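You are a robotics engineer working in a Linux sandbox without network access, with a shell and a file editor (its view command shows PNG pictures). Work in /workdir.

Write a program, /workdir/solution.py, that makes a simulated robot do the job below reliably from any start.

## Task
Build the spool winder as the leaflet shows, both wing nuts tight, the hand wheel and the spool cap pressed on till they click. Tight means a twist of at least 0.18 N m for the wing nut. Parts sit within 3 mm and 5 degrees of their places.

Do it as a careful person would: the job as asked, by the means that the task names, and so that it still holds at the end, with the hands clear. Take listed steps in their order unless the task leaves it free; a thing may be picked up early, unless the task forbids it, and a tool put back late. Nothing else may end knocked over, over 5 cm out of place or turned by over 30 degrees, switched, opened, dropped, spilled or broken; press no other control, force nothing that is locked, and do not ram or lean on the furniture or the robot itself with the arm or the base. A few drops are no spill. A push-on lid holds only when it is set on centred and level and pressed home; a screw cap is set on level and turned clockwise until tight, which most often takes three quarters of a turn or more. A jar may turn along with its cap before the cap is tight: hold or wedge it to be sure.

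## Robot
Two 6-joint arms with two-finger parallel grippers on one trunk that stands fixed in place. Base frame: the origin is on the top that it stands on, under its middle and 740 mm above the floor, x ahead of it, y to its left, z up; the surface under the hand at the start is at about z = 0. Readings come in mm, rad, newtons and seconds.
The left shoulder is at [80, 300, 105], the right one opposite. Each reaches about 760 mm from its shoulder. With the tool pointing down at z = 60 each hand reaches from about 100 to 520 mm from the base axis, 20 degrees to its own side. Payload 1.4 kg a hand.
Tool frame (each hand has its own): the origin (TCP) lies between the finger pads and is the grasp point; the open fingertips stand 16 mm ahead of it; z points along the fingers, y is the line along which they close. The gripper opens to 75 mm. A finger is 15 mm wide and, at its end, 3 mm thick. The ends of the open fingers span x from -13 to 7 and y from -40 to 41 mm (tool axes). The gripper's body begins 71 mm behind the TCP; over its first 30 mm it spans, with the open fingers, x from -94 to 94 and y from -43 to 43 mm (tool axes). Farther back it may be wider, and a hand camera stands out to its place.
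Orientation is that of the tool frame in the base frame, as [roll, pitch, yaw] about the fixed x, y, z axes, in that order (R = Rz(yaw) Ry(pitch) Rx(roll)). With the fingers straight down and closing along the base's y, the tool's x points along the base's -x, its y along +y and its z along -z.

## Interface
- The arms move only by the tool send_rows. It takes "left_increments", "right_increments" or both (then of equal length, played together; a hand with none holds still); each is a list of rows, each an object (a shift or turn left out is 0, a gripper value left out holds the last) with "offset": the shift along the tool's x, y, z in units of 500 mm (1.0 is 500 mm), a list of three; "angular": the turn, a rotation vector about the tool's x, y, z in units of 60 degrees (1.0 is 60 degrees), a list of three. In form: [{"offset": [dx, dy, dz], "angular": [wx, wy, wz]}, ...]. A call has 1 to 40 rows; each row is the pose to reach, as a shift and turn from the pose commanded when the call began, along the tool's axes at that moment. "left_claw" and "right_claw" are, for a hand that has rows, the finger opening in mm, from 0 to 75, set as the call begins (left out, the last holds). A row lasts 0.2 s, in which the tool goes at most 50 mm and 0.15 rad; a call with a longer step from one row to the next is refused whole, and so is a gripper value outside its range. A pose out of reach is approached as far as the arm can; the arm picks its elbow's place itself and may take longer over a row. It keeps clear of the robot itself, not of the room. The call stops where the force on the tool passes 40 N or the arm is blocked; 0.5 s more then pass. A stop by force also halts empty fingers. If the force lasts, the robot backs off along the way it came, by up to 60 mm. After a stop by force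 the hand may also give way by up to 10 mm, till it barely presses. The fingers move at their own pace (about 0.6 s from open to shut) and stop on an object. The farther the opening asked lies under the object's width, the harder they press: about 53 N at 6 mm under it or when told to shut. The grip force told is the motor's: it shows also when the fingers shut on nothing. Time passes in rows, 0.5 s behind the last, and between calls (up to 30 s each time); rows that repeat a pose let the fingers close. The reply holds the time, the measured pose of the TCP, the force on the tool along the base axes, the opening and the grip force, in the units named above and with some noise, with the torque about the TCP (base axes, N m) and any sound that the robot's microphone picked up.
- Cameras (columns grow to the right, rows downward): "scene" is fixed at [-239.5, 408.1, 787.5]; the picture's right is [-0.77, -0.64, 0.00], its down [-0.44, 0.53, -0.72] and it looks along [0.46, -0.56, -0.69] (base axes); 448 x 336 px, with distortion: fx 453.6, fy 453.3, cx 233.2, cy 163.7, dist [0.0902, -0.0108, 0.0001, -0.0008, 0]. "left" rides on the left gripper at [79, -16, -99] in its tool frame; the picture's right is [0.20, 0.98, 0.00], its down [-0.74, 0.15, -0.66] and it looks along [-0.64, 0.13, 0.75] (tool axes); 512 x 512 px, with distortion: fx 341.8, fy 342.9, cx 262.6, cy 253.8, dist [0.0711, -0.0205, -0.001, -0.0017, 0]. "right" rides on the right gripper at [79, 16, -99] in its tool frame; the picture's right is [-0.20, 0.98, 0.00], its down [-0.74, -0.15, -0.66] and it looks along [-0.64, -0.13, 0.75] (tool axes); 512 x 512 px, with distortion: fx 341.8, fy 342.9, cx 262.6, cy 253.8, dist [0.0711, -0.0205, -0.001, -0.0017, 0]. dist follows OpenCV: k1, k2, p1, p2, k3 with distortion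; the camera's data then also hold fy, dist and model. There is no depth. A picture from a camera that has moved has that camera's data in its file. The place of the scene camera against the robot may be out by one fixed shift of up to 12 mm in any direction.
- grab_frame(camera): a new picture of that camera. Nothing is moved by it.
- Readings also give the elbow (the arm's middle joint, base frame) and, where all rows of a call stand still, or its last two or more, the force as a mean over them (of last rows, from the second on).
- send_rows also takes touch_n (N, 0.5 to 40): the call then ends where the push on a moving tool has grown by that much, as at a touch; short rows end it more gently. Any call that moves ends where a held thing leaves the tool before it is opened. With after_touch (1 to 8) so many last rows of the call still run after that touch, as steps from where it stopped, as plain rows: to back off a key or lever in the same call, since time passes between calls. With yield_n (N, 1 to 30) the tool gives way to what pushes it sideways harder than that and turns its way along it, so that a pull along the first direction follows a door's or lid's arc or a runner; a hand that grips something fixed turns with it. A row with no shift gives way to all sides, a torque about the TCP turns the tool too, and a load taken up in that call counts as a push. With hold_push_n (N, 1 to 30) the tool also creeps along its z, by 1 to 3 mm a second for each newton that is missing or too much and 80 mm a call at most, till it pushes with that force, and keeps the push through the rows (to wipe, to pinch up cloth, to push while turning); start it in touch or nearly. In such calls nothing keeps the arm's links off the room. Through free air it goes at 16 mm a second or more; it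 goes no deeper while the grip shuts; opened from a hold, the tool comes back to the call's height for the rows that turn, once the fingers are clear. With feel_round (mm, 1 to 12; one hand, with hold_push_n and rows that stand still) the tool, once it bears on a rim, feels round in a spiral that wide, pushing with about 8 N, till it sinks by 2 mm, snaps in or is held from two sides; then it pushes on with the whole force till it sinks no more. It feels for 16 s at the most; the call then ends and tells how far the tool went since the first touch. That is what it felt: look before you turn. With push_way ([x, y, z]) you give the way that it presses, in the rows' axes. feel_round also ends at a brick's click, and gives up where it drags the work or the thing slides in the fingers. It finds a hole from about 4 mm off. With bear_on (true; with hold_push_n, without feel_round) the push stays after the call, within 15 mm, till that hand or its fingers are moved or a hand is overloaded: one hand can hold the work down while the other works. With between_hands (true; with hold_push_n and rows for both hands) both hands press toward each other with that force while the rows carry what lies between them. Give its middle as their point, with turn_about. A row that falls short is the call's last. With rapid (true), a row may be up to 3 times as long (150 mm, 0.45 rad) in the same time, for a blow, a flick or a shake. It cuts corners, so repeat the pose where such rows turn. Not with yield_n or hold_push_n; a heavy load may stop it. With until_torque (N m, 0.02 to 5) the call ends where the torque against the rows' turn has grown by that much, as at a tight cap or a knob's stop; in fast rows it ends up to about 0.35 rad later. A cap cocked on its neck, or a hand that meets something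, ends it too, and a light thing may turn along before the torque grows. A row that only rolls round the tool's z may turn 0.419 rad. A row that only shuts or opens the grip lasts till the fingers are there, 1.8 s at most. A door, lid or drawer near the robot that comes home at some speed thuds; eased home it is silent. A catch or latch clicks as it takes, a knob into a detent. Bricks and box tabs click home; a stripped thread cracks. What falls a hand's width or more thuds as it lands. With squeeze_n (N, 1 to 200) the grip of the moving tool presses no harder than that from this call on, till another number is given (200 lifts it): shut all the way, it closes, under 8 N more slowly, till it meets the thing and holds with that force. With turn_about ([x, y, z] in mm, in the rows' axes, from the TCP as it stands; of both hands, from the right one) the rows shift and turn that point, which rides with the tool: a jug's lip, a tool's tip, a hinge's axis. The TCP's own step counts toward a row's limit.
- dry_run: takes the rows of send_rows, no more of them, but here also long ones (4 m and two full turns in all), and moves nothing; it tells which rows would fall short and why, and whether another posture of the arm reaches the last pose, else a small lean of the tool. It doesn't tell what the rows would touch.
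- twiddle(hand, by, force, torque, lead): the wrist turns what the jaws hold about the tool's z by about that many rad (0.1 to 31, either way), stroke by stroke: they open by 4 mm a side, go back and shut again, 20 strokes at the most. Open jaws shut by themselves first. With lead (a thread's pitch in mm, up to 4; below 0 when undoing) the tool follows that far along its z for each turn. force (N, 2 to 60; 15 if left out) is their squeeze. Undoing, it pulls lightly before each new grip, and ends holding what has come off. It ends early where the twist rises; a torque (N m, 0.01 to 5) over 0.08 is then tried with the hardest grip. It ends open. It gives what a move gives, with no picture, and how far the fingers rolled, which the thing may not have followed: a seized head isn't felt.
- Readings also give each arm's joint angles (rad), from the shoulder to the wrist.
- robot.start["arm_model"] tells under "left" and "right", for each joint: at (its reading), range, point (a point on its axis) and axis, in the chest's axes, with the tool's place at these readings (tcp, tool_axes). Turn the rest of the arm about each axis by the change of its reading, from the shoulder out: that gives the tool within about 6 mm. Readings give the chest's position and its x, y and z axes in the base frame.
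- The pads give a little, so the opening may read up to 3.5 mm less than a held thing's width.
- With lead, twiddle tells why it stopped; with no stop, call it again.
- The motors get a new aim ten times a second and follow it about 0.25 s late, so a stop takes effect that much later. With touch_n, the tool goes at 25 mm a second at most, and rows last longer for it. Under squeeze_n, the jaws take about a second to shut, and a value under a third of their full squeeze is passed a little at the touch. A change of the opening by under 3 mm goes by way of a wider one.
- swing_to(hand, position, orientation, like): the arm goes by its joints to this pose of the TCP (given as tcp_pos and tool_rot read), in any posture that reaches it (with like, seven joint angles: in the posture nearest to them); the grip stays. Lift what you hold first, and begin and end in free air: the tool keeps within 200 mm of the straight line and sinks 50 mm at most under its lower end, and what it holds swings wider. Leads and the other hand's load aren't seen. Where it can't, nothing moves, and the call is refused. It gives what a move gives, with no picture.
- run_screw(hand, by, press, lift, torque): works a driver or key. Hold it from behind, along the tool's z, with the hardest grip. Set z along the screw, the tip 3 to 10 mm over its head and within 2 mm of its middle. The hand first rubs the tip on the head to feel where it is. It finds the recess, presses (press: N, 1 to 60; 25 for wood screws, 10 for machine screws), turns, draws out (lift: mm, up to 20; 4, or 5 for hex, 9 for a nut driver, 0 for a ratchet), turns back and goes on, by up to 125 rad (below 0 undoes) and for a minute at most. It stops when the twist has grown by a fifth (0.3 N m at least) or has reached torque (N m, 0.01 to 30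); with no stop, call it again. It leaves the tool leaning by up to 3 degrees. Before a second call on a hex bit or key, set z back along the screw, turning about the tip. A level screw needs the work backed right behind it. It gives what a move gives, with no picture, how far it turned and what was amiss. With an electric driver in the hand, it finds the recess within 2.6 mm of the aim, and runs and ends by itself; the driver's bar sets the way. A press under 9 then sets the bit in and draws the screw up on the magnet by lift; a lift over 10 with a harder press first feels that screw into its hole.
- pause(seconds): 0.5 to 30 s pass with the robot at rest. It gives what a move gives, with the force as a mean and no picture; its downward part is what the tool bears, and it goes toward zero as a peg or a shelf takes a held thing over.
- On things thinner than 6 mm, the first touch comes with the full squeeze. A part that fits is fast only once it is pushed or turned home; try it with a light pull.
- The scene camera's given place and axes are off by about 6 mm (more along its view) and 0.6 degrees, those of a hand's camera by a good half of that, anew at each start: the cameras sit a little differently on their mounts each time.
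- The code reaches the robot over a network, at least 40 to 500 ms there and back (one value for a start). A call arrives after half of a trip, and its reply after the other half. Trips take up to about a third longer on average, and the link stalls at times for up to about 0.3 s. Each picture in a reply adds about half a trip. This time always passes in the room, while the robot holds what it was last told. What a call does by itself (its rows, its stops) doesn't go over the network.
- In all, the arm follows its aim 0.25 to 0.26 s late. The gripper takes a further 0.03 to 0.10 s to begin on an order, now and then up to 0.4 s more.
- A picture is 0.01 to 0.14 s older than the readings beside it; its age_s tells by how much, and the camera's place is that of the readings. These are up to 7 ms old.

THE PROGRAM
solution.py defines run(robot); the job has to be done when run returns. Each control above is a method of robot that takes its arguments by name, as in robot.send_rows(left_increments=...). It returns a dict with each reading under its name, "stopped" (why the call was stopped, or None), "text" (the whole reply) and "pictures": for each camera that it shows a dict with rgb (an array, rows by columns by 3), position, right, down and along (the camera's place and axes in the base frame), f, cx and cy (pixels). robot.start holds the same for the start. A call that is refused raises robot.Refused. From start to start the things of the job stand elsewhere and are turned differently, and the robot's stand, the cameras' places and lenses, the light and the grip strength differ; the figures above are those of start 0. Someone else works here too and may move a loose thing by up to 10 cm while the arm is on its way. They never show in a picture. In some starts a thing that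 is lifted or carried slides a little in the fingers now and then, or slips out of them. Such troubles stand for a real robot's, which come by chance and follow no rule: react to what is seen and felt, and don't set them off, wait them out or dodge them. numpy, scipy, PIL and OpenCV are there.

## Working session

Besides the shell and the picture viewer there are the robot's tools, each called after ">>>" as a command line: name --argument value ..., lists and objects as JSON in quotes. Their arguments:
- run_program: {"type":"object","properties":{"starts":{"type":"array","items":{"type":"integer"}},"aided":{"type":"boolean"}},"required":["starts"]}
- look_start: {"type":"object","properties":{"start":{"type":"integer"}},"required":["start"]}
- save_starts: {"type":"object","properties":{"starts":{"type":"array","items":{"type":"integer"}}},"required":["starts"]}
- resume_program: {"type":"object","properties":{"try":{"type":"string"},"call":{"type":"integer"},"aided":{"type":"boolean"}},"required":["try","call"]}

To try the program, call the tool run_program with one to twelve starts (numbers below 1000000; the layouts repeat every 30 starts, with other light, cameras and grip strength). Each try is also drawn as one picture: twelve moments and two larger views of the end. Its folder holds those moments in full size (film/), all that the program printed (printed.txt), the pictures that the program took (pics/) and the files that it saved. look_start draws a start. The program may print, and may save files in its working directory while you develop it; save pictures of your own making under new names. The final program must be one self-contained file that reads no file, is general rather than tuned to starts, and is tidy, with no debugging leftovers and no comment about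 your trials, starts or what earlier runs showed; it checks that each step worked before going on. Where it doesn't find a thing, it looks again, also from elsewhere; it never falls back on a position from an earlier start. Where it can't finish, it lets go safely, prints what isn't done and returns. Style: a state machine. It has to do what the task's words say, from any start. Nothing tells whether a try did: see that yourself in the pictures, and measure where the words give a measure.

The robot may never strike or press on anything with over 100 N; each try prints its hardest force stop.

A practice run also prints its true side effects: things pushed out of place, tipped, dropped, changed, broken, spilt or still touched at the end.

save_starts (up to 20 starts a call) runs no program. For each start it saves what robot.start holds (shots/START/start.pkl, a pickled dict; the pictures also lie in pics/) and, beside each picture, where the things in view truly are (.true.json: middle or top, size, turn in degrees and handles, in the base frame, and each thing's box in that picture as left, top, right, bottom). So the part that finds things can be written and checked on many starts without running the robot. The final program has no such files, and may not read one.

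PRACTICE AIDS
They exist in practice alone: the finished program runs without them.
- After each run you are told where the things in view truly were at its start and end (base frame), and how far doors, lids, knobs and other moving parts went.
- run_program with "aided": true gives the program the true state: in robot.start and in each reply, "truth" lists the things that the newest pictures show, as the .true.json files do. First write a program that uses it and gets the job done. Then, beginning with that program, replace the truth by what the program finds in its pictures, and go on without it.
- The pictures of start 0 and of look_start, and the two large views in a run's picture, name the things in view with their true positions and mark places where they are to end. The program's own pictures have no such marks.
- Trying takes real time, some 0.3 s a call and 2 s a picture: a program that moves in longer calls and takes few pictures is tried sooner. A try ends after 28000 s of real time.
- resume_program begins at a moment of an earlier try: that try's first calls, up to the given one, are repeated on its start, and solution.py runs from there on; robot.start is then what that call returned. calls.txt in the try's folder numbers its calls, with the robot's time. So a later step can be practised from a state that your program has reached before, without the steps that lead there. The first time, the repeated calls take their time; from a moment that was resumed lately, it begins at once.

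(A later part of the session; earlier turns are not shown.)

View /workdir/tmp/a.png

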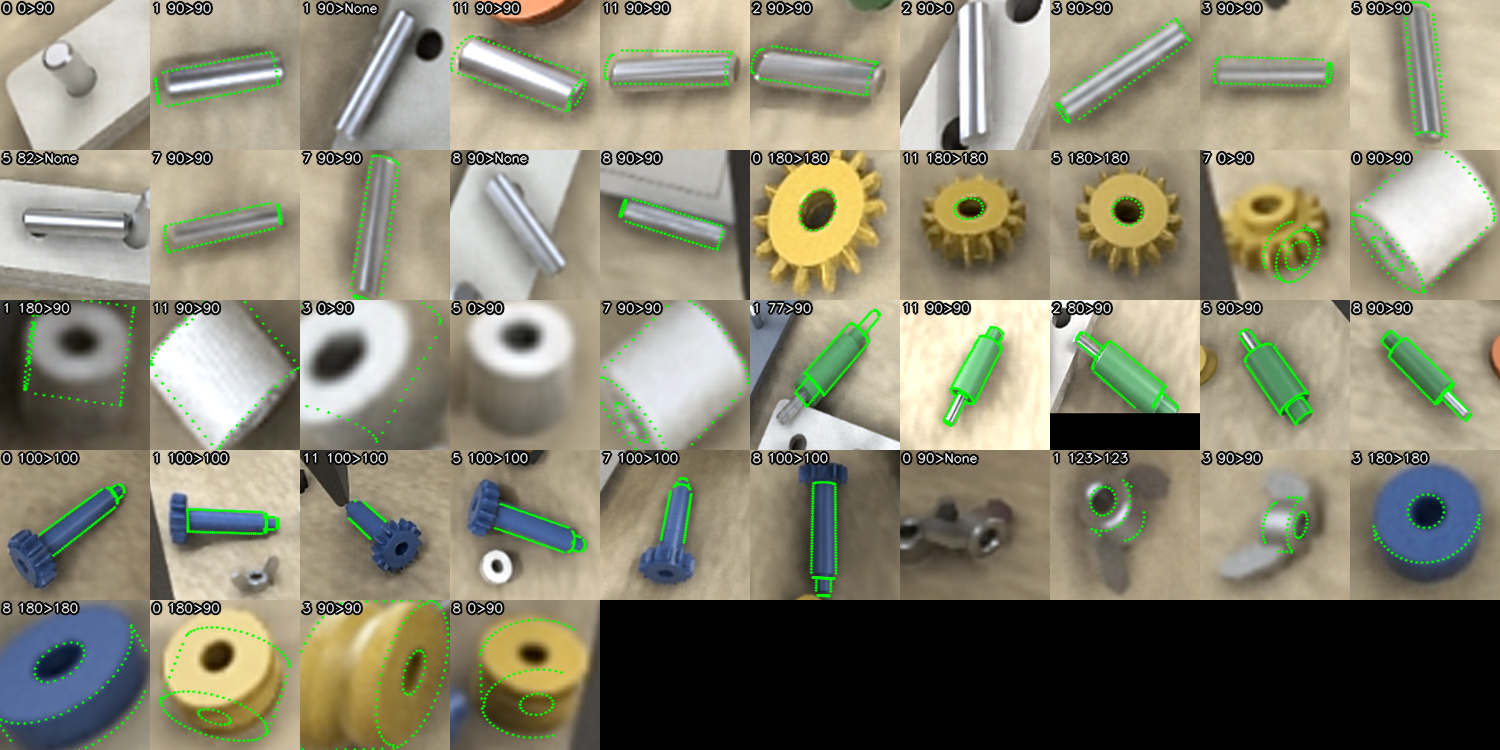

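```bash
cd /workdir; ls; wc -l src/*.py dev/*.py; cat src/a_geometry.py src/b_camera.py
```

```text
dev
pics
runs
shots
solution.py
src
start0
tmp
   178 src/a_geometry.py
   298 src/b_camera.py
   290 src/c_shapes.py
   223 src/d_finding.py
   132 src/e_arm.py
   138 src/f_room.py
   167 src/g_plan.py
   504 src/h_job.py
     3 dev/ed.py
    65 dev/harness.py
    47 dev/kin.py
    47 dev/lib.py
    35 dev/mo.py
    12 dev/plot.py
    58 dev/vis0.py
     6 dev/wrapper.py
    65 dev/x1.py
  2268 total
"""Builds the spool winder of the leaflet with two soft arms and their hand cameras.

The arms first calibrate themselves on the grain of the bench. Each part is then
found, picked up, measured in the fingers, lined up with its seat and pressed home.
Lengths are in mm, angles in rad, forces in N; poses are 4 x 4 matrices.
"""
from dataclasses import dataclass, field, replace
from functools import cached_property, lru_cache
from itertools import product

import cv2
import numpy as np
from scipy.spatial.transform import Rotation

# ---------------------------------------------------------------- geometry

UP = np.array([0.0, 0.0, 1.0])
DOWN = np.diag([-1.0, 1.0, -1.0])
DEG = np.pi / 180


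def rot(vector):
    return cv2.Rodrigues(np.array(vector, float))[0]


def rotvec(matrix):
    return Rotation.from_matrix(matrix[:3, :3]).as_rotvec()


def rx(angle):
    c, s = np.cos(angle), np.sin(angle)
    return np.array([[1, 0, 0], [0, c, -s], [0, s, c]])


def ry(angle):
    c, s = np.cos(angle), np.sin(angle)
    return np.array([[c, 0, s], [0, 1, 0], [-s, 0, c]])


def rz(angle):
    c, s = np.cos(angle), np.sin(angle)
    return np.array([[c, -s, 0], [s, c, 0], [0, 0, 1]])


def pose(rotation, position=(0, 0, 0)):
    result = np.eye(4)
    result[:3, :3] = rotation
    result[:3, 3] = position
    return result


def shift(x=0.0, y=0.0, z=0.0):
    return pose(np.eye(3), (x, y, z))


def upright(x, y, z=0.0, yaw=0.0):
    return pose(rz(yaw), (x, y, z))


def twist(six):
    return pose(rot(six[3:]), six[:3])


def inverse(frame):
    return np.linalg.inv(frame)


def apply(frame, points):
    return np.asarray(points) @ frame[:3, :3].T + frame[:3, 3]


def yaw_of(frame):
    return np.arctan2(frame[1, 0], frame[0, 0])


def wrap(angle, period=2 * np.pi):
    return (angle + period / 2) % period - period / 2


def ramp(value, low, high):
    return np.clip((value - low) / (high - low), 0, 1)


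def norm(vectors):
    return np.linalg.norm(vectors, axis=-1)


def unit(vectors):
    return vectors / (norm(vectors)[..., None] + 1e-12)


# ---------------------------------------------------------------- kinematics

SIDE = {"left": 1.0, "right": -1.0}
ROOT = {hand: np.array([60.0, 300.0 * side, 0.0]) for hand, side in SIDE.items()}
JOINT_LOW = np.array([-2.583, -1.536, 0.35, -1.536, 0.035, -2.059])
JOINT_HIGH = np.array([3.019, 2.059, 3.054, 1.536, 3.107, 2.059])
FLANGE_TO_TOOL = pose(DOWN, (-44, 0, -166.25))
LINK_MASS = np.array([0.0, 1.4, 1.0, 0.45, 0.4, 0.7])
LINK_CENTRE = np.array([(0, 0, 0), (0, 0, 132), (122, 0, 55), (20, 0, -55), (0, 0, -35), (-15, 0, -85)])
GEAR_GIVE = np.array([0, 0.0005, 0.0005, 0.015, 0.015, 0])


def links(hand, q):
    """Frames of the six links, relative to the foot of the arm."""
    side = SIDE[hand]
    frames = [pose(rz(-side * q[0]), (0, 0, 105))]
    for step in (pose(ry(q[1]), (20, 0, 0)),
                 pose(ry(q[2] - np.pi / 2), (0, 0, 264)),
                 pose(ry(q[3] - np.pi / 2), (245, 0, 60)),
                 pose(rx(side * (q[4] - np.pi / 2)), (0, 0, -74)),
                 pose(rz(side * q[5]))):
        frames.append(frames[-1] @ step)
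    return np.array(frames)


def joint_axes(hand, frames):
    side = SIDE[hand]
    local = [(0, 0, -side), (0, 1, 0), (0, 1, 0), (0, 1, 0), (side, 0, 0), (0, 0, side)]
    return np.einsum("jab,jb->ja", frames[:, :3, :3], local)


def forward(hand, q):
    """Tool pose as the robot reckons it from its motors."""
    return shift(*ROOT[hand]) @ links(hand, q)[-1] @ FLANGE_TO_TOOL


def backward(hand, tool):
    """Joint angles for a tool pose, or None beyond the length of the arm."""
    side = SIDE[hand]
    flange = tool @ inverse(FLANGE_TO_TOOL)
    wrist = flange[:3, 3] - ROOT[hand] - 105 * UP
    bearing = np.arctan2(wrist[1], wrist[0])
    m = rz(-bearing) @ flange[:3, :3]
    pitch = np.arctan2(m[0, 2], m[2, 2])
    out = np.hypot(wrist[0], wrist[1]) - 20 + 74 * np.sin(pitch)
    high = wrist[2] + 74 * np.cos(pitch)
    upper, fore = 264, np.hypot(245, 60)
    cosine = (out ** 2 + high ** 2 - upper ** 2 - fore ** 2) / (2 * upper * fore)
    if abs(cosine) > 1:
        return None
    bend = np.arccos(cosine)
    shoulder = np.arctan2(out, high) - np.arctan2(fore * np.sin(bend), upper + fore * cosine)
    elbow = bend + np.arctan2(60, 245)
    return np.array([-side * bearing, shoulder, elbow, pitch - shoulder - elbow + np.pi,
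                     np.pi / 2 - side * np.arcsin(np.clip(m[1, 2], -1, 1)),
                     side * np.arctan2(m[1, 0], m[1, 1])])


def jacobian(hand, q):
    frames = links(hand, q)
    axes = joint_axes(hand, frames)
    arms = (frames[-1] @ FLANGE_TO_TOOL)[:3, 3] - frames[:, :3, 3]
    return np.vstack([np.cross(axes, arms).T, axes.T])


def sag(hand, q):
    """How far the weight of the arm turns each joint beyond its motor."""
    frames = links(hand, q)
    origins = frames[:, :3, 3]
    centres = np.einsum("jab,jb->ja", frames[:, :3, :3], LINK_CENTRE) + origins
    beyond = np.triu(np.ones((6, 6))) * LINK_MASS
    lever = beyond @ centres - beyond.sum(1)[:, None] * origins
    axes = joint_axes(hand, frames)
    return GEAR_GIVE * 0.00981 * (lever[:, 0] * axes[:, 1] - lever[:, 1] * axes[:, 0])


def read_joints(reply, hand):
    """Joint angles, sharpened with the less noisy reading of the tool pose."""
    q = np.delete(reply[hand + "_joint angles"], 2)
    tool = forward(hand, q)
    turned = Rotation.from_euler("xyz", reply[hand + "_tool_rot"]).as_matrix() @ tool[:3, :3].T
    miss = np.r_[reply[hand + "_tcp_pos"] - tool[:3, 3], rotvec(turned)]
    weight = 1 / np.repeat([0.08, 0.001], 3)
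    system = np.vstack([jacobian(hand, q) * weight[:, None], np.eye(6) / 0.0007])
    return q + np.linalg.lstsq(system, np.r_[miss * weight, np.zeros(6)], rcond=None)[0]


# ---------------------------------------------------------------- cameras

CAMERA_MOUNT = {"left": pose(rot(np.radians([-34.334, -27.963, 74.698])), (79, -16.3, -99)),
                "right": pose(rot(np.radians([-29.511, -36.227, 96.821])), (79, 16.3, -99))}
FULLY_OPEN = 75.0
# Straight stretches of a finger's outline (tool axes, y from its pad) and how many points to use on each.
FINGER_EDGES = [((-8.2, -0.4, 13), (-43.2, 1.8, -25), 16), ((5.4, 4.45, 7), (5.55, 8.5, -15), 10),
                ((5.65, 13.4, -25), (5.6, 21.8, -45), 8), ((-3, 0, 16), (3, 0, 16), 3),
                ((5.2, 0.5, 16), (5.6, 1.5, 16), 2)]
FINGER_OUTLINE = np.array([(5.5, 0, 16), (5.5, 2.8, 16), (5.5, 4.5, 7), (5.5, 8.5, -14), (5.5, 15.5, -30),
                           (5.5, 22, -45), (5.5, 30, -62), (5.5, 30, -75), (-30, 3, -68), (-62, 3, -45),
                           (-43, 1.8, -25), (-24, 0.5, -4), (-5.5, -0.5, 16)])
PALM_ROW = 405
BENCH_COLOUR = np.array([0.80, 0.74, 0.625], np.float32)


def sample(image, pixels, how=cv2.INTER_LINEAR):
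    """Image values at pixel places of any shape; zero outside the image."""
    flat = np.asarray(pixels, np.float32).reshape(-1, 2)
    rows = np.resize(flat, (len(flat) // 512 + 1, 512, 2))
    values = cv2.remap(image, rows, None, how).reshape((-1,) + image.shape[2:])
    return values[:len(flat)].reshape(pixels.shape[:-1] + image.shape[2:])


class View:
    """One picture of a hand camera, with the place it was taken from."""

    def __init__(self, picture, hand, q, opening):
        self.rgb, self.hand, self.q, self.opening = np.asarray(picture["rgb"], np.uint8), hand, q, opening
        self.focal = np.array([picture["f"], picture.get("fy", picture["f"])])
        self.middle = np.array([picture["cx"], picture["cy"]])
        self.distortion = np.array(picture.get("dist", np.zeros(5)), float)
        self.tool = self.camera = self.clear = self.gain = None

    def locate(self, model):
        """Takes the camera's place and colour balance from the arm model and masks the fingers."""
        self.tool, self.gain = model.tool(self.q), model.gain
        self.camera = self.tool @ model.camera_mount
        fingers = np.zeros(self.rgb.shape[:2], np.uint8)
        for side in (1, -1):
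            outline = (FINGER_OUTLINE + (0, self.opening / 2, 0)) * (1, side, 1)
            cv2.fillPoly(fingers, [self.project(apply(self.tool, outline)).round().astype(np.int32)], 1)
        fingers[PALM_ROW:] = fingers[0] = fingers[:, 0] = fingers[:, -1] = 1
        self.clear = 1 - cv2.dilate(fingers, np.ones((7, 7), np.uint8))
        return self

    @property
    def eye(self):
        return self.camera[:3, 3]

    def project(self, points):
        local = (np.asarray(points) - self.eye) @ self.camera[:3, :3]
        depth = np.maximum(local[..., 2], 1e-3)
        x, y = np.clip(local[..., 0] / depth, -1.3, 1.3), np.clip(local[..., 1] / depth, -1.3, 1.3)
        k1, k2, p1, p2 = self.distortion[:4]
        r2 = x * x + y * y
        scale = 1 + k1 * r2 + k2 * r2 * r2
        bent = np.stack([x * scale + 2 * p1 * x * y + p2 * (r2 + 2 * x * x),
                         y * scale + p1 * (r2 + 2 * y * y) + 2 * p2 * x * y], -1)
        return bent * self.focal + self.middle

    def rays(self, pixels):
        bent = (np.array(pixels, float).reshape(-1, 1, 2) - self.middle) / self.focal
        straight = cv2.undistortPoints(bent, np.eye(3), self.distortion).reshape(-1, 2)
        return np.c_[straight, np.ones(len(straight))] @ self.camera[:3, :3].T

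    def on_level(self, pixels, z):
        rays = self.rays(pixels)
        return self.eye + rays * ((z - self.eye[2]) / np.minimum(rays[:, 2:], -1e-3))

    def sees(self, pixels):
        return sample(self.clear, pixels, cv2.INTER_NEAREST) > 0

    def light(self):
        """The balanced picture in linear light, in which blur does not shift edges."""
        return self.colours() ** 2

    def colours(self):
        """The picture, balanced so that white is about (1, 1, 1)."""
        return self.rgb * self.gain


def edge_profiles(image, pixels, normals, reach):
    """Contrast along each normal, at every half pixel from just beyond -reach to just beyond reach."""
    along = normals[:, None, ::-1] * (1, -1)
    scan = pixels[:, None] + np.arange(-reach - 1, reach + 1.01, 0.5)[:, None] * normals[:, None]
    profile = sample(image, np.array([scan - along, scan, scan + along])).mean(0)
    return norm((profile[:, 2:] - profile[:, :-2]) / (profile.mean(1, keepdims=True) + 0.03))


def find_edges(image, pixels, normals, reach):
    """Offset along each normal of the strongest nearby step in the image, and its contrast."""
    slope = edge_profiles(image, pixels, normals, reach)
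    steps = np.arange(-reach, reach + 0.01, 0.5)
    peaks = slope[:, 1:-1] * (slope[:, 1:-1] >= np.maximum(slope[:, :-2], slope[:, 2:]))
    best = np.argmax(peaks * (1 - 0.4 * (steps / reach) ** 2), 1)
    before, peak, after = (slope[np.arange(len(best)), best + i] for i in range(3))
    fraction = np.clip(0.5 * (before - after) / np.minimum(before - 2 * peak + after, -1e-6), -1, 1)
    return steps[best] + 0.5 * fraction, peaks[np.arange(len(best)), best]


def edge_normals(view, points, tangents):
    pixels = view.project(points)
    return pixels, unit(view.project(points + 0.05 * tangents) - pixels)[:, ::-1] * (-1, 1)


# ---------------------------------------------------------------- self-calibration

# Spread of the unknowns of one arm: joint offsets, camera mount, foot of the arm.
MODEL_SPREAD = np.array([0.04] * 6 + [2.4, 2.4, 4.5, 0.004, 0.004, 0.004] + [12, 3, 3, 0.02, 0.02, 1e-6])
PLAY_SPREAD = np.array([2.3, 0.7, 0.7, 2.0, 1.5, 1.5]) * 1e-3


class ArmModel:
    """Maps motor angles to where the tool and its camera really are, and back."""

    def __init__(self, hand, errors=np.zeros(len(MODEL_SPREAD)), gain=None):
        self.hand, self.errors, self.gain = hand, errors, gain
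        self.camera_mount = CAMERA_MOUNT[hand] @ twist(errors[6:12])
        self.foot = shift(*ROOT[hand]) @ twist(errors[12:]) @ shift(*-ROOT[hand])

    def tool(self, q):
        return self.foot @ forward(self.hand, q + self.errors[:6] + sag(self.hand, q))

    def camera(self, q):
        return self.tool(q) @ self.camera_mount

    def joints(self, tool):
        q = backward(self.hand, inverse(self.foot) @ tool)
        return None if q is None else q - self.errors[:6] - sag(self.hand, q - self.errors[:6])


def bench_gain(views):
    """Channel gains that give the bench, which fills most pictures, its usual colour."""
    pixels = np.concatenate([view.rgb[:200:4, ::4].reshape(-1, 3) for view in views]) + 1.0
    wood = pixels[pixels[:, 0] > 1.15 * pixels[:, 2]]
    return (BENCH_COLOUR / np.median(wood, 0)).astype(np.float32)


def finger_evidence(views):
    """Normal equations for the camera mount, from the outline of the open fingers."""
    view = views[0]
    image = np.mean([v.rgb for v in views], 0, dtype=np.float32)
    points, tangents = [], []
    for side, (start, end, count) in product((1, -1), FINGER_EDGES):
        start, end = (np.array([start, end]) + (0, view.opening / 2, 0)) * (1, side, 1)
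        points.extend(start + (end - start) * (i + 0.5) / count for i in range(count))
        tangents.extend([unit(end - start)] * count)

    def seen_as(errors):
        return view.camera @ inverse(CAMERA_MOUNT[view.hand] @ twist(errors))

    errors = np.zeros(6)
    for reach in (32, 24, 12, 5, 3, 2):
        frame = seen_as(errors)
        pixels, normals = edge_normals(view, apply(frame, points), tangents @ frame[:3, :3].T)
        offset, _ = find_edges(image, pixels, normals, reach)
        slopes = np.array([((view.project(apply(seen_as(errors + 1e-5 * e), points)) - pixels) * normals).sum(1)
                           for e in np.eye(6)]) / 1e-5
        weight = 1 / (1 + (4 * offset / reach) ** 2) / 0.6 ** 2
        matrix, vector = (slopes * weight) @ slopes.T, slopes @ (weight * (offset + errors @ slopes))
        errors = np.linalg.solve(matrix + np.diag(MODEL_SPREAD[6:12] ** -2), vector)
    return matrix, vector


def grain_features(view):
    """Keypoints of the wood grain: places on the bench, camera rays and descriptors."""
    half = 260
    corner = view.eye[:2] + 200 * view.camera[:2, 2] - half
    coarse = np.arange(1.5, 2 * half, 4)
    ground = np.dstack(np.meshgrid(corner[0] + coarse, corner[1] + coarse, 0.0))
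    size = (2 * half, 2 * half)
    pixels = cv2.resize(view.project(ground).astype(np.float32), size)
    near = cv2.resize(norm(ground - view.eye), size) < 2 * view.eye[2]
    colours = view.colours()
    tint = -np.diff(np.log(cv2.GaussianBlur(colours, (0, 0), 1.2) / BENCH_COLOUR + 0.02), axis=2)
    wood = sample(view.clear * (norm(tint) < 0.14), pixels, cv2.INTER_NEAREST) * near
    wood = cv2.erode(wood, np.ones((5, 5), np.uint8))
    grey = np.log(sample(colours.mean(2), pixels) + 0.02) * wood
    mean = cv2.GaussianBlur(grey, (0, 0), 8) / (cv2.GaussianBlur(wood.astype(np.float32), (0, 0), 8) + 1e-4)
    grain = np.clip(128 + 1200 * (grey - mean) * wood, 0, 255).astype(np.uint8)
    inner = cv2.erode(wood, np.ones((11, 11), np.uint8))
    x, y, width, height = cv2.boundingRect(wood)
    if min(width, height) < 30:
        return None
    detector = cv2.SIFT_create(1000, sigma=2.0, enable_precise_upscale=True)
    keys, descriptors = detector.detectAndCompute(grain[y:y + height, x:x + width], inner[y:y + height, x:x + width])
    if len(keys) < 20:
        return None
    places = corner + (x, y) + np.array([key.pt for key in keys])
    return places, apply(inverse(view.camera), np.c_[places, np.zeros(len(places))]), descriptors


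def grain_matches(first, second):
    """Pairs of camera rays that meet the same spot of the bench."""
    (places_a, rays_a, looks_a), (places_b, rays_b, looks_b) = first, second
    if norm(places_a.mean(0) - places_b.mean(0)) > 380:
        return None
    a, b = places_a.astype(np.float32), places_b.astype(np.float32)
    near = (a * a).sum(1)[:, None] + (b * b).sum(1) - 2 * a @ b.T < 110 ** 2
    unlike = 2 * 512 ** 2 - 2 * (looks_a @ looks_b.T) * near
    rows, partner = np.arange(len(a)), unlike.argmin(1)
    best = unlike[rows, partner]
    unlike[rows, partner] = np.inf
    good = np.flatnonzero((best < 0.6 * unlike.min(1)) & (best < 1e5))
    if len(good) < 12:
        return None
    mapping, agree = cv2.findHomography(a[good], b[partner[good]], cv2.RANSAC, 1.5, maxIters=300)
    if mapping is None or agree.sum() < 12:
        return None
    good = good[agree.ravel() > 0]
    good = good[np.linspace(0, len(good) - 1, min(len(good), 25)).astype(int)]
    return rays_a[good], rays_b[partner[good]]


def transfer_error(camera_a, camera_b, rays_a, rays_b):
    """Miss, in camera b, of the bench spots that camera a sees, and its slope by both camera poses."""
    rays = rays_a @ camera_a[:3, :3].T
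    reach = -rays * (camera_a[2, 3] / rays[:, 2:])
    slide = np.dstack([np.broadcast_to(np.eye(2), (len(rays), 2, 2)), -rays[:, :2] / rays[:, 2:]])
    spot_slope = np.dstack([slide, np.cross(reach[:, None], slide)])
    sight = camera_a[:3, 3] + reach - camera_b[:3, 3]
    local = sight @ camera_b[:3, :3]
    seen = local[:, :2] / local[:, 2:]
    lens = (camera_b[:3, :2].T - seen[:, :, None] * camera_b[:3, 2]) / local[:, 2, None, None]
    slope = np.dstack([lens[:, :, :2] @ spot_slope, -lens, -np.cross(sight[:, None], lens)])
    return (seen - rays_b[:, :2] / rays_b[:, 2:]).ravel(), slope.reshape(-1, 12)


def model_slope(model, place, q):
    """Shift and turn of a place on the arm for a unit of each unknown."""
    frame, columns = place(model, q), []
    for nudge in 1e-6 * np.eye(len(model.errors)):
        moved = place(ArmModel(model.hand, model.errors + nudge), q)
        turn = moved[:3, :3] @ frame[:3, :3].T
        columns.append(np.r_[moved[:3, 3] - frame[:3, 3], turn[2, 1], turn[0, 2], turn[1, 0]])
    return np.array(columns).T / 1e-6


def home_evidence(hand):
    """Normal equations which say that straight ahead of its foot the tool is where it is read."""
    model, home = ArmModel(hand), pose(DOWN, ROOT[hand] + (330, 0, 100))
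    q = backward(hand, home)
    slope = model_slope(model, ArmModel.tool, q)[:2]
    return slope.T @ slope, slope.T @ (home - model.tool(q))[:2, 3]


def calibrate(views):
    """Arm models under which all pictures agree on the bench; also the median miss in pixels."""
    size = len(MODEL_SPREAD)
    span = {hand: slice(i * size, (i + 1) * size) for i, hand in enumerate(SIDE)}
    play = [slice(2 * size + 6 * i, 2 * size + 6 * i + 6) for i in range(len(views))]
    prior = np.diag(np.r_[MODEL_SPREAD, MODEL_SPREAD, np.tile(PLAY_SPREAD, len(views))] ** -2)
    pull, gains = np.zeros(len(prior)), {}
    for hand in SIDE:
        own = [view for view in views if view.hand == hand]
        gains[hand] = bench_gain(own)
        own[0].locate(ArmModel(hand))
        mount = slice(span[hand].start + 6, span[hand].start + 12)
        for part, (matrix, vector) in ((mount, finger_evidence(own)), (span[hand], home_evidence(hand))):
            prior[part, part] += matrix
            pull[part] += vector

    def models_for(unknowns):
        return {hand: ArmModel(hand, unknowns[span[hand]], gains[hand]) for hand in SIDE}

    unknowns = np.linalg.solve(prior, pull)
    models = models_for(unknowns)
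    features = [grain_features(view.locate(models[view.hand])) for view in views]
    pairs = {(i, j): grain_matches(features[i], features[j])
             for i in range(len(views)) for j in range(i) if features[i] and features[j]}
    pairs = {key: rays for key, rays in pairs.items() if rays}
    focal, slopes, misses = views[0].focal[0], np.zeros((len(views), 6, len(prior))), []
    for tolerance in (20, 7, 2.5, 1.0, 0.7, 0.7):
        cameras = [models[view.hand].camera(view.q + unknowns[play[i]]) for i, view in enumerate(views)]
        if tolerance > 5:
            for i, view in enumerate(views):
                slopes[i, :, span[view.hand]] = model_slope(models[view.hand], ArmModel.camera, view.q)
                slopes[i, :, play[i]] = slopes[i, :, span[view.hand]][:, :6]
        matrix, vector, misses = prior.copy(), pull - prior @ unknowns, [np.inf]
        for (i, j), (rays_i, rays_j) in pairs.items():
            there, slope_there = transfer_error(cameras[i], cameras[j], rays_i, rays_j)
            back, slope_back = transfer_error(cameras[j], cameras[i], rays_j, rays_i)
            miss = focal * np.r_[there, back]
            slope = focal * np.vstack([slope_there, np.roll(slope_back, 6, 1)])
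            weight = 4 / (1 + (miss / tolerance) ** 2)
            chain = np.vstack([slopes[i], slopes[j]])
            matrix += chain.T @ ((slope.T * weight) @ slope) @ chain
            vector -= chain.T @ (slope.T @ (weight * miss))
            misses.extend(np.abs(miss))
        unknowns = unknowns + np.linalg.solve(matrix, vector)
        models = models_for(unknowns)
    for i, view in enumerate(views):
        view.q = view.q + unknowns[play[i]]
        view.locate(models[view.hand])
    return models, np.median(misses)
```

```bash
cd /workdir; cat src/c_shapes.py
```

```text
# ---------------------------------------------------------------- the parts


@dataclass(frozen=True)
class Solid:
    """An upright prism over a rounded rectangle; a bore is only its mouth, at `top`."""
    half_x: float
    half_y: float
    corner: float
    bottom: float
    top: float
    x: float = 0.0
    y: float = 0.0
    chamfer: float = 0.0
    colour: str = ""
    bore: bool = False
    crisp: bool = True

    def outside(self, points):
        """Distance of points from the outline, seen from above; negative inside."""
        gap = np.abs(points[..., :2] - (self.x, self.y)) - (self.half_x - self.corner, self.half_y - self.corner)
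        dx, dy = gap[..., 0], gap[..., 1]
        return np.hypot(np.maximum(dx, 0), np.maximum(dy, 0)) + np.minimum(np.maximum(dx, dy), 0) - self.corner

    def distance(self, points):
        return np.maximum(self.outside(points), np.maximum(points[..., 2] - self.top, self.bottom - points[..., 2]))

    @lru_cache(maxsize=None)
    def outline(self):
        """Points round the outline at z = 0, and their outward normals."""
        points, normals = [], []
        inner = np.array([self.half_x - self.corner, self.half_y - self.corner, 0])
        count = int(np.clip(1.3 * self.corner, 5, 16)) if self.corner > 1.5 else 0
        corners = [inner * signs for signs in ((1, 1, 0), (-1, 1, 0), (-1, -1, 0), (1, -1, 0), (1, 1, 0))]
        for quarter in range(4):
            for i in range(count):
                normals.append(rz((quarter + (i + 0.5) / count) * np.pi / 2)[:, 0])
                points.append(corners[quarter] + self.corner * normals[-1])
            side = corners[quarter + 1] - corners[quarter]
            steps = int(2.5 * np.sqrt(norm(side)))
            for i in range(steps):
                normals.append(rz((quarter + 1) * np.pi / 2)[:, 0])
                points.append(corners[quarter] + self.corner * normals[-1] + side * (i + 0.5) / steps)
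        return np.array(points) + (self.x, self.y, 0), np.array(normals)


def disc(radius, bottom, top, **more):
    return Solid(radius, radius, radius, bottom, top, **more)


def bore(radius, level, x=0.0, y=0.0):
    return disc(radius, level, level, x=x, y=y, bore=True)


@dataclass(frozen=True, eq=False)
class Kind:
    name: str
    colour: str
    solids: tuple
    period: float = 0.0     # turn after which it looks the same; 0 if it is round
    teeth: int = 0

    @cached_property
    def height(self):
        return max(solid.top for solid in self.solids)

    @cached_property
    def radius(self):
        return max(norm(solid.outline()[0]).max() for solid in self.solids)

    @cached_property
    def skin(self):
        """Points round the lower and upper rims of its solids."""
        return np.vstack([solid.outline()[0][::3] + level * UP
                          for solid in self.solids if not solid.bore for level in (solid.bottom, solid.top)])


PLATE, ROW = 14.0, 18.0
AXLE_X, STUD_X, POST_Y = (-56.0, -16.0, 18.0, 52.0), (-100.0, 100.0), -38.0
HOLDER_X, SPARE_HOLE_X = (-31.0, 1.0, 33.0, 65.0), -65.0

BASE = Kind("base", "slate", (
    Solid(114.8, 53.8, 6, 0, PLATE), bore(5.05, PLATE, 0, POST_Y), *(bore(4.05, PLATE, x, ROW) for x in AXLE_X),
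    *(disc(2.8, PLATE, 44.8, x=x, y=ROW, chamfer=0.9, colour="steel") for x in STUD_X)), period=2 * np.pi)
HOLDER = Kind("axle holder", "white", (
    Solid(82.9, 15.9, 4, 0, 14), bore(5.45, 14, SPARE_HOLE_X), *(bore(4.5, 14, x) for x in HOLDER_X)), period=np.pi)
AXLE = Kind("axle", "steel", (disc(3.95, 0, 34, chamfer=1),))
CRANK = Kind("crank gear", "red", (
    disc(27.5, 0, 10, crisp=False), disc(6.9, 10, 25), Solid(4.6, 4.6, 0, 25, 36, chamfer=0.4)),
    period=np.pi / 2, teeth=26)
SMALL_IDLER = Kind("small idler", "yellow", (
    disc(15.5, 0, 10, crisp=False), disc(8.1, 10.2, 14.7, chamfer=0.4), bore(4.3, 14.7), bore(4.3, 0)), teeth=14)
LARGE_IDLER = Kind("large idler", "green", (
    disc(21.5, 0, 10, crisp=False), disc(8.1, 10.2, 14.7, chamfer=0.4), bore(4.3, 14.7), bore(4.3, 0)), teeth=20)
SPINDLE = Kind("spindle gear", "blue", (
    disc(15.5, 0, 10, crisp=False), disc(6.9, 10, 58.8, chamfer=1), disc(4, 58.8, 66.7, chamfer=1)), teeth=14)
PILLAR = Kind("pillar", "white", (disc(8, 0, 15.5, chamfer=0.4), bore(3.3, 15.5)))
BRIDGE = Kind("bridge", "white", (
    Solid(110.7, 12.85, 4, 0, 7.9), *(bore(3.35, 7.9, x) for x in STUD_X),
    *(bore(r, 7.9, x) for r, x in zip((7.6, 4.6, 4.6, 7.6), AXLE_X)),
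    Solid(3, 9, 0, 7, 7.91, x=-79, colour="red", crisp=False)), period=2 * np.pi)
NUT = Kind("wing nut", "steel", (
    disc(6.9, 0, 7, chamfer=1.3), bore(3.35, 7), bore(3.35, 0),
    *(Solid(half, 1.6, 0, low, high, x=side * x, crisp=False) for side in (-1, 1)
      for half, low, high, x in ((2, 3, 7, 9), (3, 7, 11, 10.6), (2.4, 11, 15.5, 12.9)))), period=np.pi)
COLLAR = Kind("collar", "orange", (disc(18, 0, 7.5, chamfer=0.4), bore(7.55, 7.5)))
WHEEL = Kind("hand wheel", "dark", (
    disc(28.1, 11.5, 18.8, chamfer=0.6), disc(12, 0, 11.5, crisp=False),
    disc(6.25, 18.8, 41, x=19, chamfer=1, colour="red"),
    *(bore(5.5, 18.8, 18 * np.cos(a), 18 * np.sin(a)) for a in np.arange(1, 6) * np.pi / 3)), period=2 * np.pi)
SPOOL = Kind("spool", "purple", (
    disc(28.9, 24.2, 25.8, chamfer=0.3), disc(28.9, 0, 1.6), disc(15, 1.6, 24.2, crisp=False), bore(7.6, 25.8)))
CAP = Kind("spool cap", "blue", (disc(12.8, 0, 13, chamfer=1.1), bore(4.3, 0)))
POST = Kind("guide post", "green", (
    disc(7.9, 9.8, 47, chamfer=0.4), disc(4.7, 0, 9.8), disc(2.95, 47, 64, chamfer=0.8, colour="steel")))
ROLLER = Kind("guide roller", "yellow", (disc(11, 0, 13.5, chamfer=0.4), bore(3.3, 13.5)))


@dataclass(frozen=True)
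class Fall:
    """How a part may lie after a fall, and its width at the level where the fingers then take it.

    `rests` gives, for each lean in degrees, a lean at which it can be let go to come to rest more upright.
    """
    rests: dict
    width: float
    level: float
    roll: float = 0.0


FALLS = {AXLE: Fall({90: 0}, 8, 21), CRANK: Fall({131: 50}, 55, 5), SPINDLE: Fall({100: 15}, 14, 27),
         SMALL_IDLER: Fall({90: 20, 180: 92}, 31, 5), LARGE_IDLER: Fall({90: 20, 180: 91}, 43, 5),
         PILLAR: Fall({90: 12}, 16, 8), NUT: Fall({90: 8, 123: 33}, 30, 13, np.pi / 2), COLLAR: Fall({90: 20}, 36, 4),
         WHEEL: Fall({152: 58}, 56, 15, np.pi), SPOOL: Fall({90: 20}, 58, 22), CAP: Fall({90: 15, 180: 93}, 26, 7),
         POST: Fall({90: 0}, 16, 30), ROLLER: Fall({90: 15}, 22, 7)}


@lru_cache(maxsize=None)
def lying(kind, lean):
    """The frame of a part that leans towards x by so many degrees and touches the bench, its middle over the origin."""
    if not lean:
        return np.eye(4)
    axes = ry(lean * DEG) @ rz(FALLS[kind].roll)
    return pose(axes, (-kind.height / 2 * axes[0, 2], 0, -(kind.skin @ axes[2]).min()))


@dataclass(eq=False)
class Body:
    """A thing in the room; its frame has the origin under its middle and z up its axis."""
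    kind: Kind
    frame: np.ndarray

    @property
    def place(self):
        return self.frame[:3, 3]

    @property
    def middle(self):
        return apply(self.frame, self.kind.height / 2 * UP)

    @property
    def lean(self):
        """The lean at which it rests, in degrees."""
        rests = (0, *FALLS[self.kind].rests) if self.kind in FALLS else (0,)
        return min(rests, key=lambda lean: abs(np.cos(lean * DEG) - self.frame[2, 2]))

    def turned(self, turn, pivot):
        return Body(self.kind, pose(rz(turn), pivot) @ shift(*-pivot) @ self.frame)

    def distance(self, points):
        local = apply(inverse(self.frame), points)
        return np.min([solid.distance(local) for solid in self.kind.solids if not solid.bore], 0)

    def hides(self, points, eye, margin):
        """Which points are behind this body, grown by the margin."""
        inward = inverse(self.frame)
        points, eye = apply(inward, points), apply(inward, eye)
        hidden = np.zeros(len(points), bool)
        rise = eye[2] - points[:, 2] + 1e-9
        for solid in self.kind.solids:
            if not solid.bore:
                enter = np.clip((solid.bottom - margin - points[:, 2]) / rise, 0, 1)
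                leave = np.clip((solid.top + margin - solid.chamfer * (margin < 0) - points[:, 2]) / rise, 0, 1)
                way = eye[:2] - points[:, :2]
                nearest = (((solid.x, solid.y) - points[:, :2]) * way).sum(1) / ((way * way).sum(1) + 1e-9)
                nearest = np.clip(nearest, np.minimum(enter, leave), np.maximum(enter, leave))
                crossing = points[:, :2] + np.array([enter, nearest, leave])[..., None] * way
                hidden |= (enter != leave) & (solid.outside(crossing).min(0) < margin)
        return hidden

    def edges(self, eye):
        """Points and directions of the edges that face the eye."""
        eye = apply(inverse(self.frame), eye)
        points, tangents = [], []
        for solid in self.kind.solids:
            if not solid.crisp:
                continue
            rim, normals = solid.outline()
            along = np.cross(UP, normals)
            facing = ((eye - rim) * normals).sum(1)
            inset = np.where(facing > 0, 1, facing + eye[2] - solid.top < 0)[:, None] * solid.chamfer
            points.append(rim - inset * normals + (solid.top - solid.chamfer + inset) * UP)
            tangents.append(along)
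            if solid.bore:
                continue
            front = facing * (solid.top - solid.bottom) > 1.2 * norm(eye - rim)
            points.append(rim[front] + solid.bottom * UP)
            tangents.append(along[front])
            towards = (eye - (solid.x, solid.y, 0)) * (1, 1, 0)
            if solid.corner == solid.half_x and norm(towards) > 1.5 * solid.corner:
                count = int(0.7 * (solid.top - solid.bottom) * norm(towards) / norm(eye))
                levels = np.linspace(solid.bottom, solid.top - solid.chamfer, count + 2)[1:-1, None] * UP
                for angle in np.arccos(solid.corner / norm(towards)) * np.array([1, -1]):
                    points.append((solid.x, solid.y, 0) + solid.corner * rz(angle) @ unit(towards) + levels)
                    tangents.append(np.tile(np.sign(angle) * UP, (count, 1)))
        return apply(self.frame, np.vstack(points)), np.vstack(tangents) @ self.frame[:3, :3].T


def visible(view, points, body, others):
    seen = view.sees(view.project(points)) & ~body.hides(points, view.eye, -0.3)
    sight = unit(body.place - view.eye)
    for other in others:
        size = body.kind.radius + body.kind.height + other.kind.radius + other.kind.height
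        if norm(np.cross(other.place - view.eye, sight)) < size:
            seen &= ~other.hides(points, view.eye, 1.0) | (other.distance(points) < 1.0)
    return seen


def fit(view, body, spread, others=(), axes=np.eye(3), search=np.zeros((1, 3))):
    """Moves a body's frame onto its edges in a picture; also gives the share of edges that were found.

    It first takes the best of the shifts in `search`; `spread` tells how far it may then
    shift along, and turn about, each of the given axes.
    """
    image = view.light()
    middle = apply(body.frame, min(body.kind.height / 2, 15) * UP)
    about = pose(axes, middle)
    stiffness = np.maximum(spread, 1e-6) ** -2.0
    start, change, moved, share = np.zeros(6), np.zeros(6), body, 0.0
    for reach in (0, 3, 2, 2):
        points, tangents = moved.edges(view.eye)
        seen = visible(view, points, moved, others)
        if seen.sum() < 8:
            return body.frame, 0.0
        points = points[seen]
        pixels, normals = edge_normals(view, points, tangents[seen])
        push = ((view.project(points + 0.01 * np.eye(3)[:, None]) - pixels) * normals).sum(2).T / 0.01
        slopes = np.hstack([push @ axes, np.cross(points - middle, push) @ axes])
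        if reach:
            offset, contrast = find_edges(image, pixels, normals, reach)
            trust = ramp(contrast, 0, 0.2) ** 2 / (1 + (2 * offset / reach) ** 2) ** 2
            change += np.linalg.solve((slopes.T * trust) @ slopes + np.diag(stiffness),
                                      slopes.T @ (trust * offset) - stiffness * change)
            share = np.mean((np.abs(offset) < 1.0) & (contrast > 0.08))
        else:
            offsets = search @ slopes[:, :3].T
            far = np.ceil(np.abs(offsets).max()) + 1
            profiles = np.tanh(edge_profiles(image, pixels, normals, far) / 0.4)
            support = profiles[np.arange(len(points)), np.round(2 * (offsets + far) + 1).astype(int)].mean(1)
            start[:3] = search[np.argmax(support * (1 - 0.01 * norm(search)))]
        moved = Body(body.kind, about @ twist(start + change) @ inverse(about) @ body.frame)
    return moved.frame, share


def track(view, body, pivot, others):
    """Like fit, for a large flat body that may also have slid a little or turned about a pivot."""
    spread = (2, 2, 0.4, 0.001, 0.001, 0.01)
    best = fit(view, body, spread, others, search=shifts_within(3, 0.5))
    for turn in sorted(np.arange(-12, 12.1, 1.5) * DEG, key=abs):
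        if best[1] < 0.6:
            turned = body.turned(turn, pivot)
            turned.frame, _ = fit(view, turned, spread, others, search=shifts_within(10, 1))
            best = max(best, fit(view, turned, spread, others), key=lambda result: result[1])
    return best


def joined(whole, kind, seat):
    """The kind that results when a part is added at a seat; what can turn is taken as a blurred disc."""
    solids = []
    for solid in kind.solids:
        if solid.bore and not solid.top:
            continue
        if kind is not BRIDGE and not solid.corner:
            solid = disc(norm(solid.outline()[0]).max(), solid.bottom, solid.top, crisp=False)
        x, y, z = apply(seat, (solid.x, solid.y, 0))
        solids.append(replace(solid, x=x, y=y, bottom=solid.bottom + z, top=solid.top + z,
                              colour=solid.colour or kind.colour))
    return replace(whole, solids=whole.solids + tuple(solids))
```

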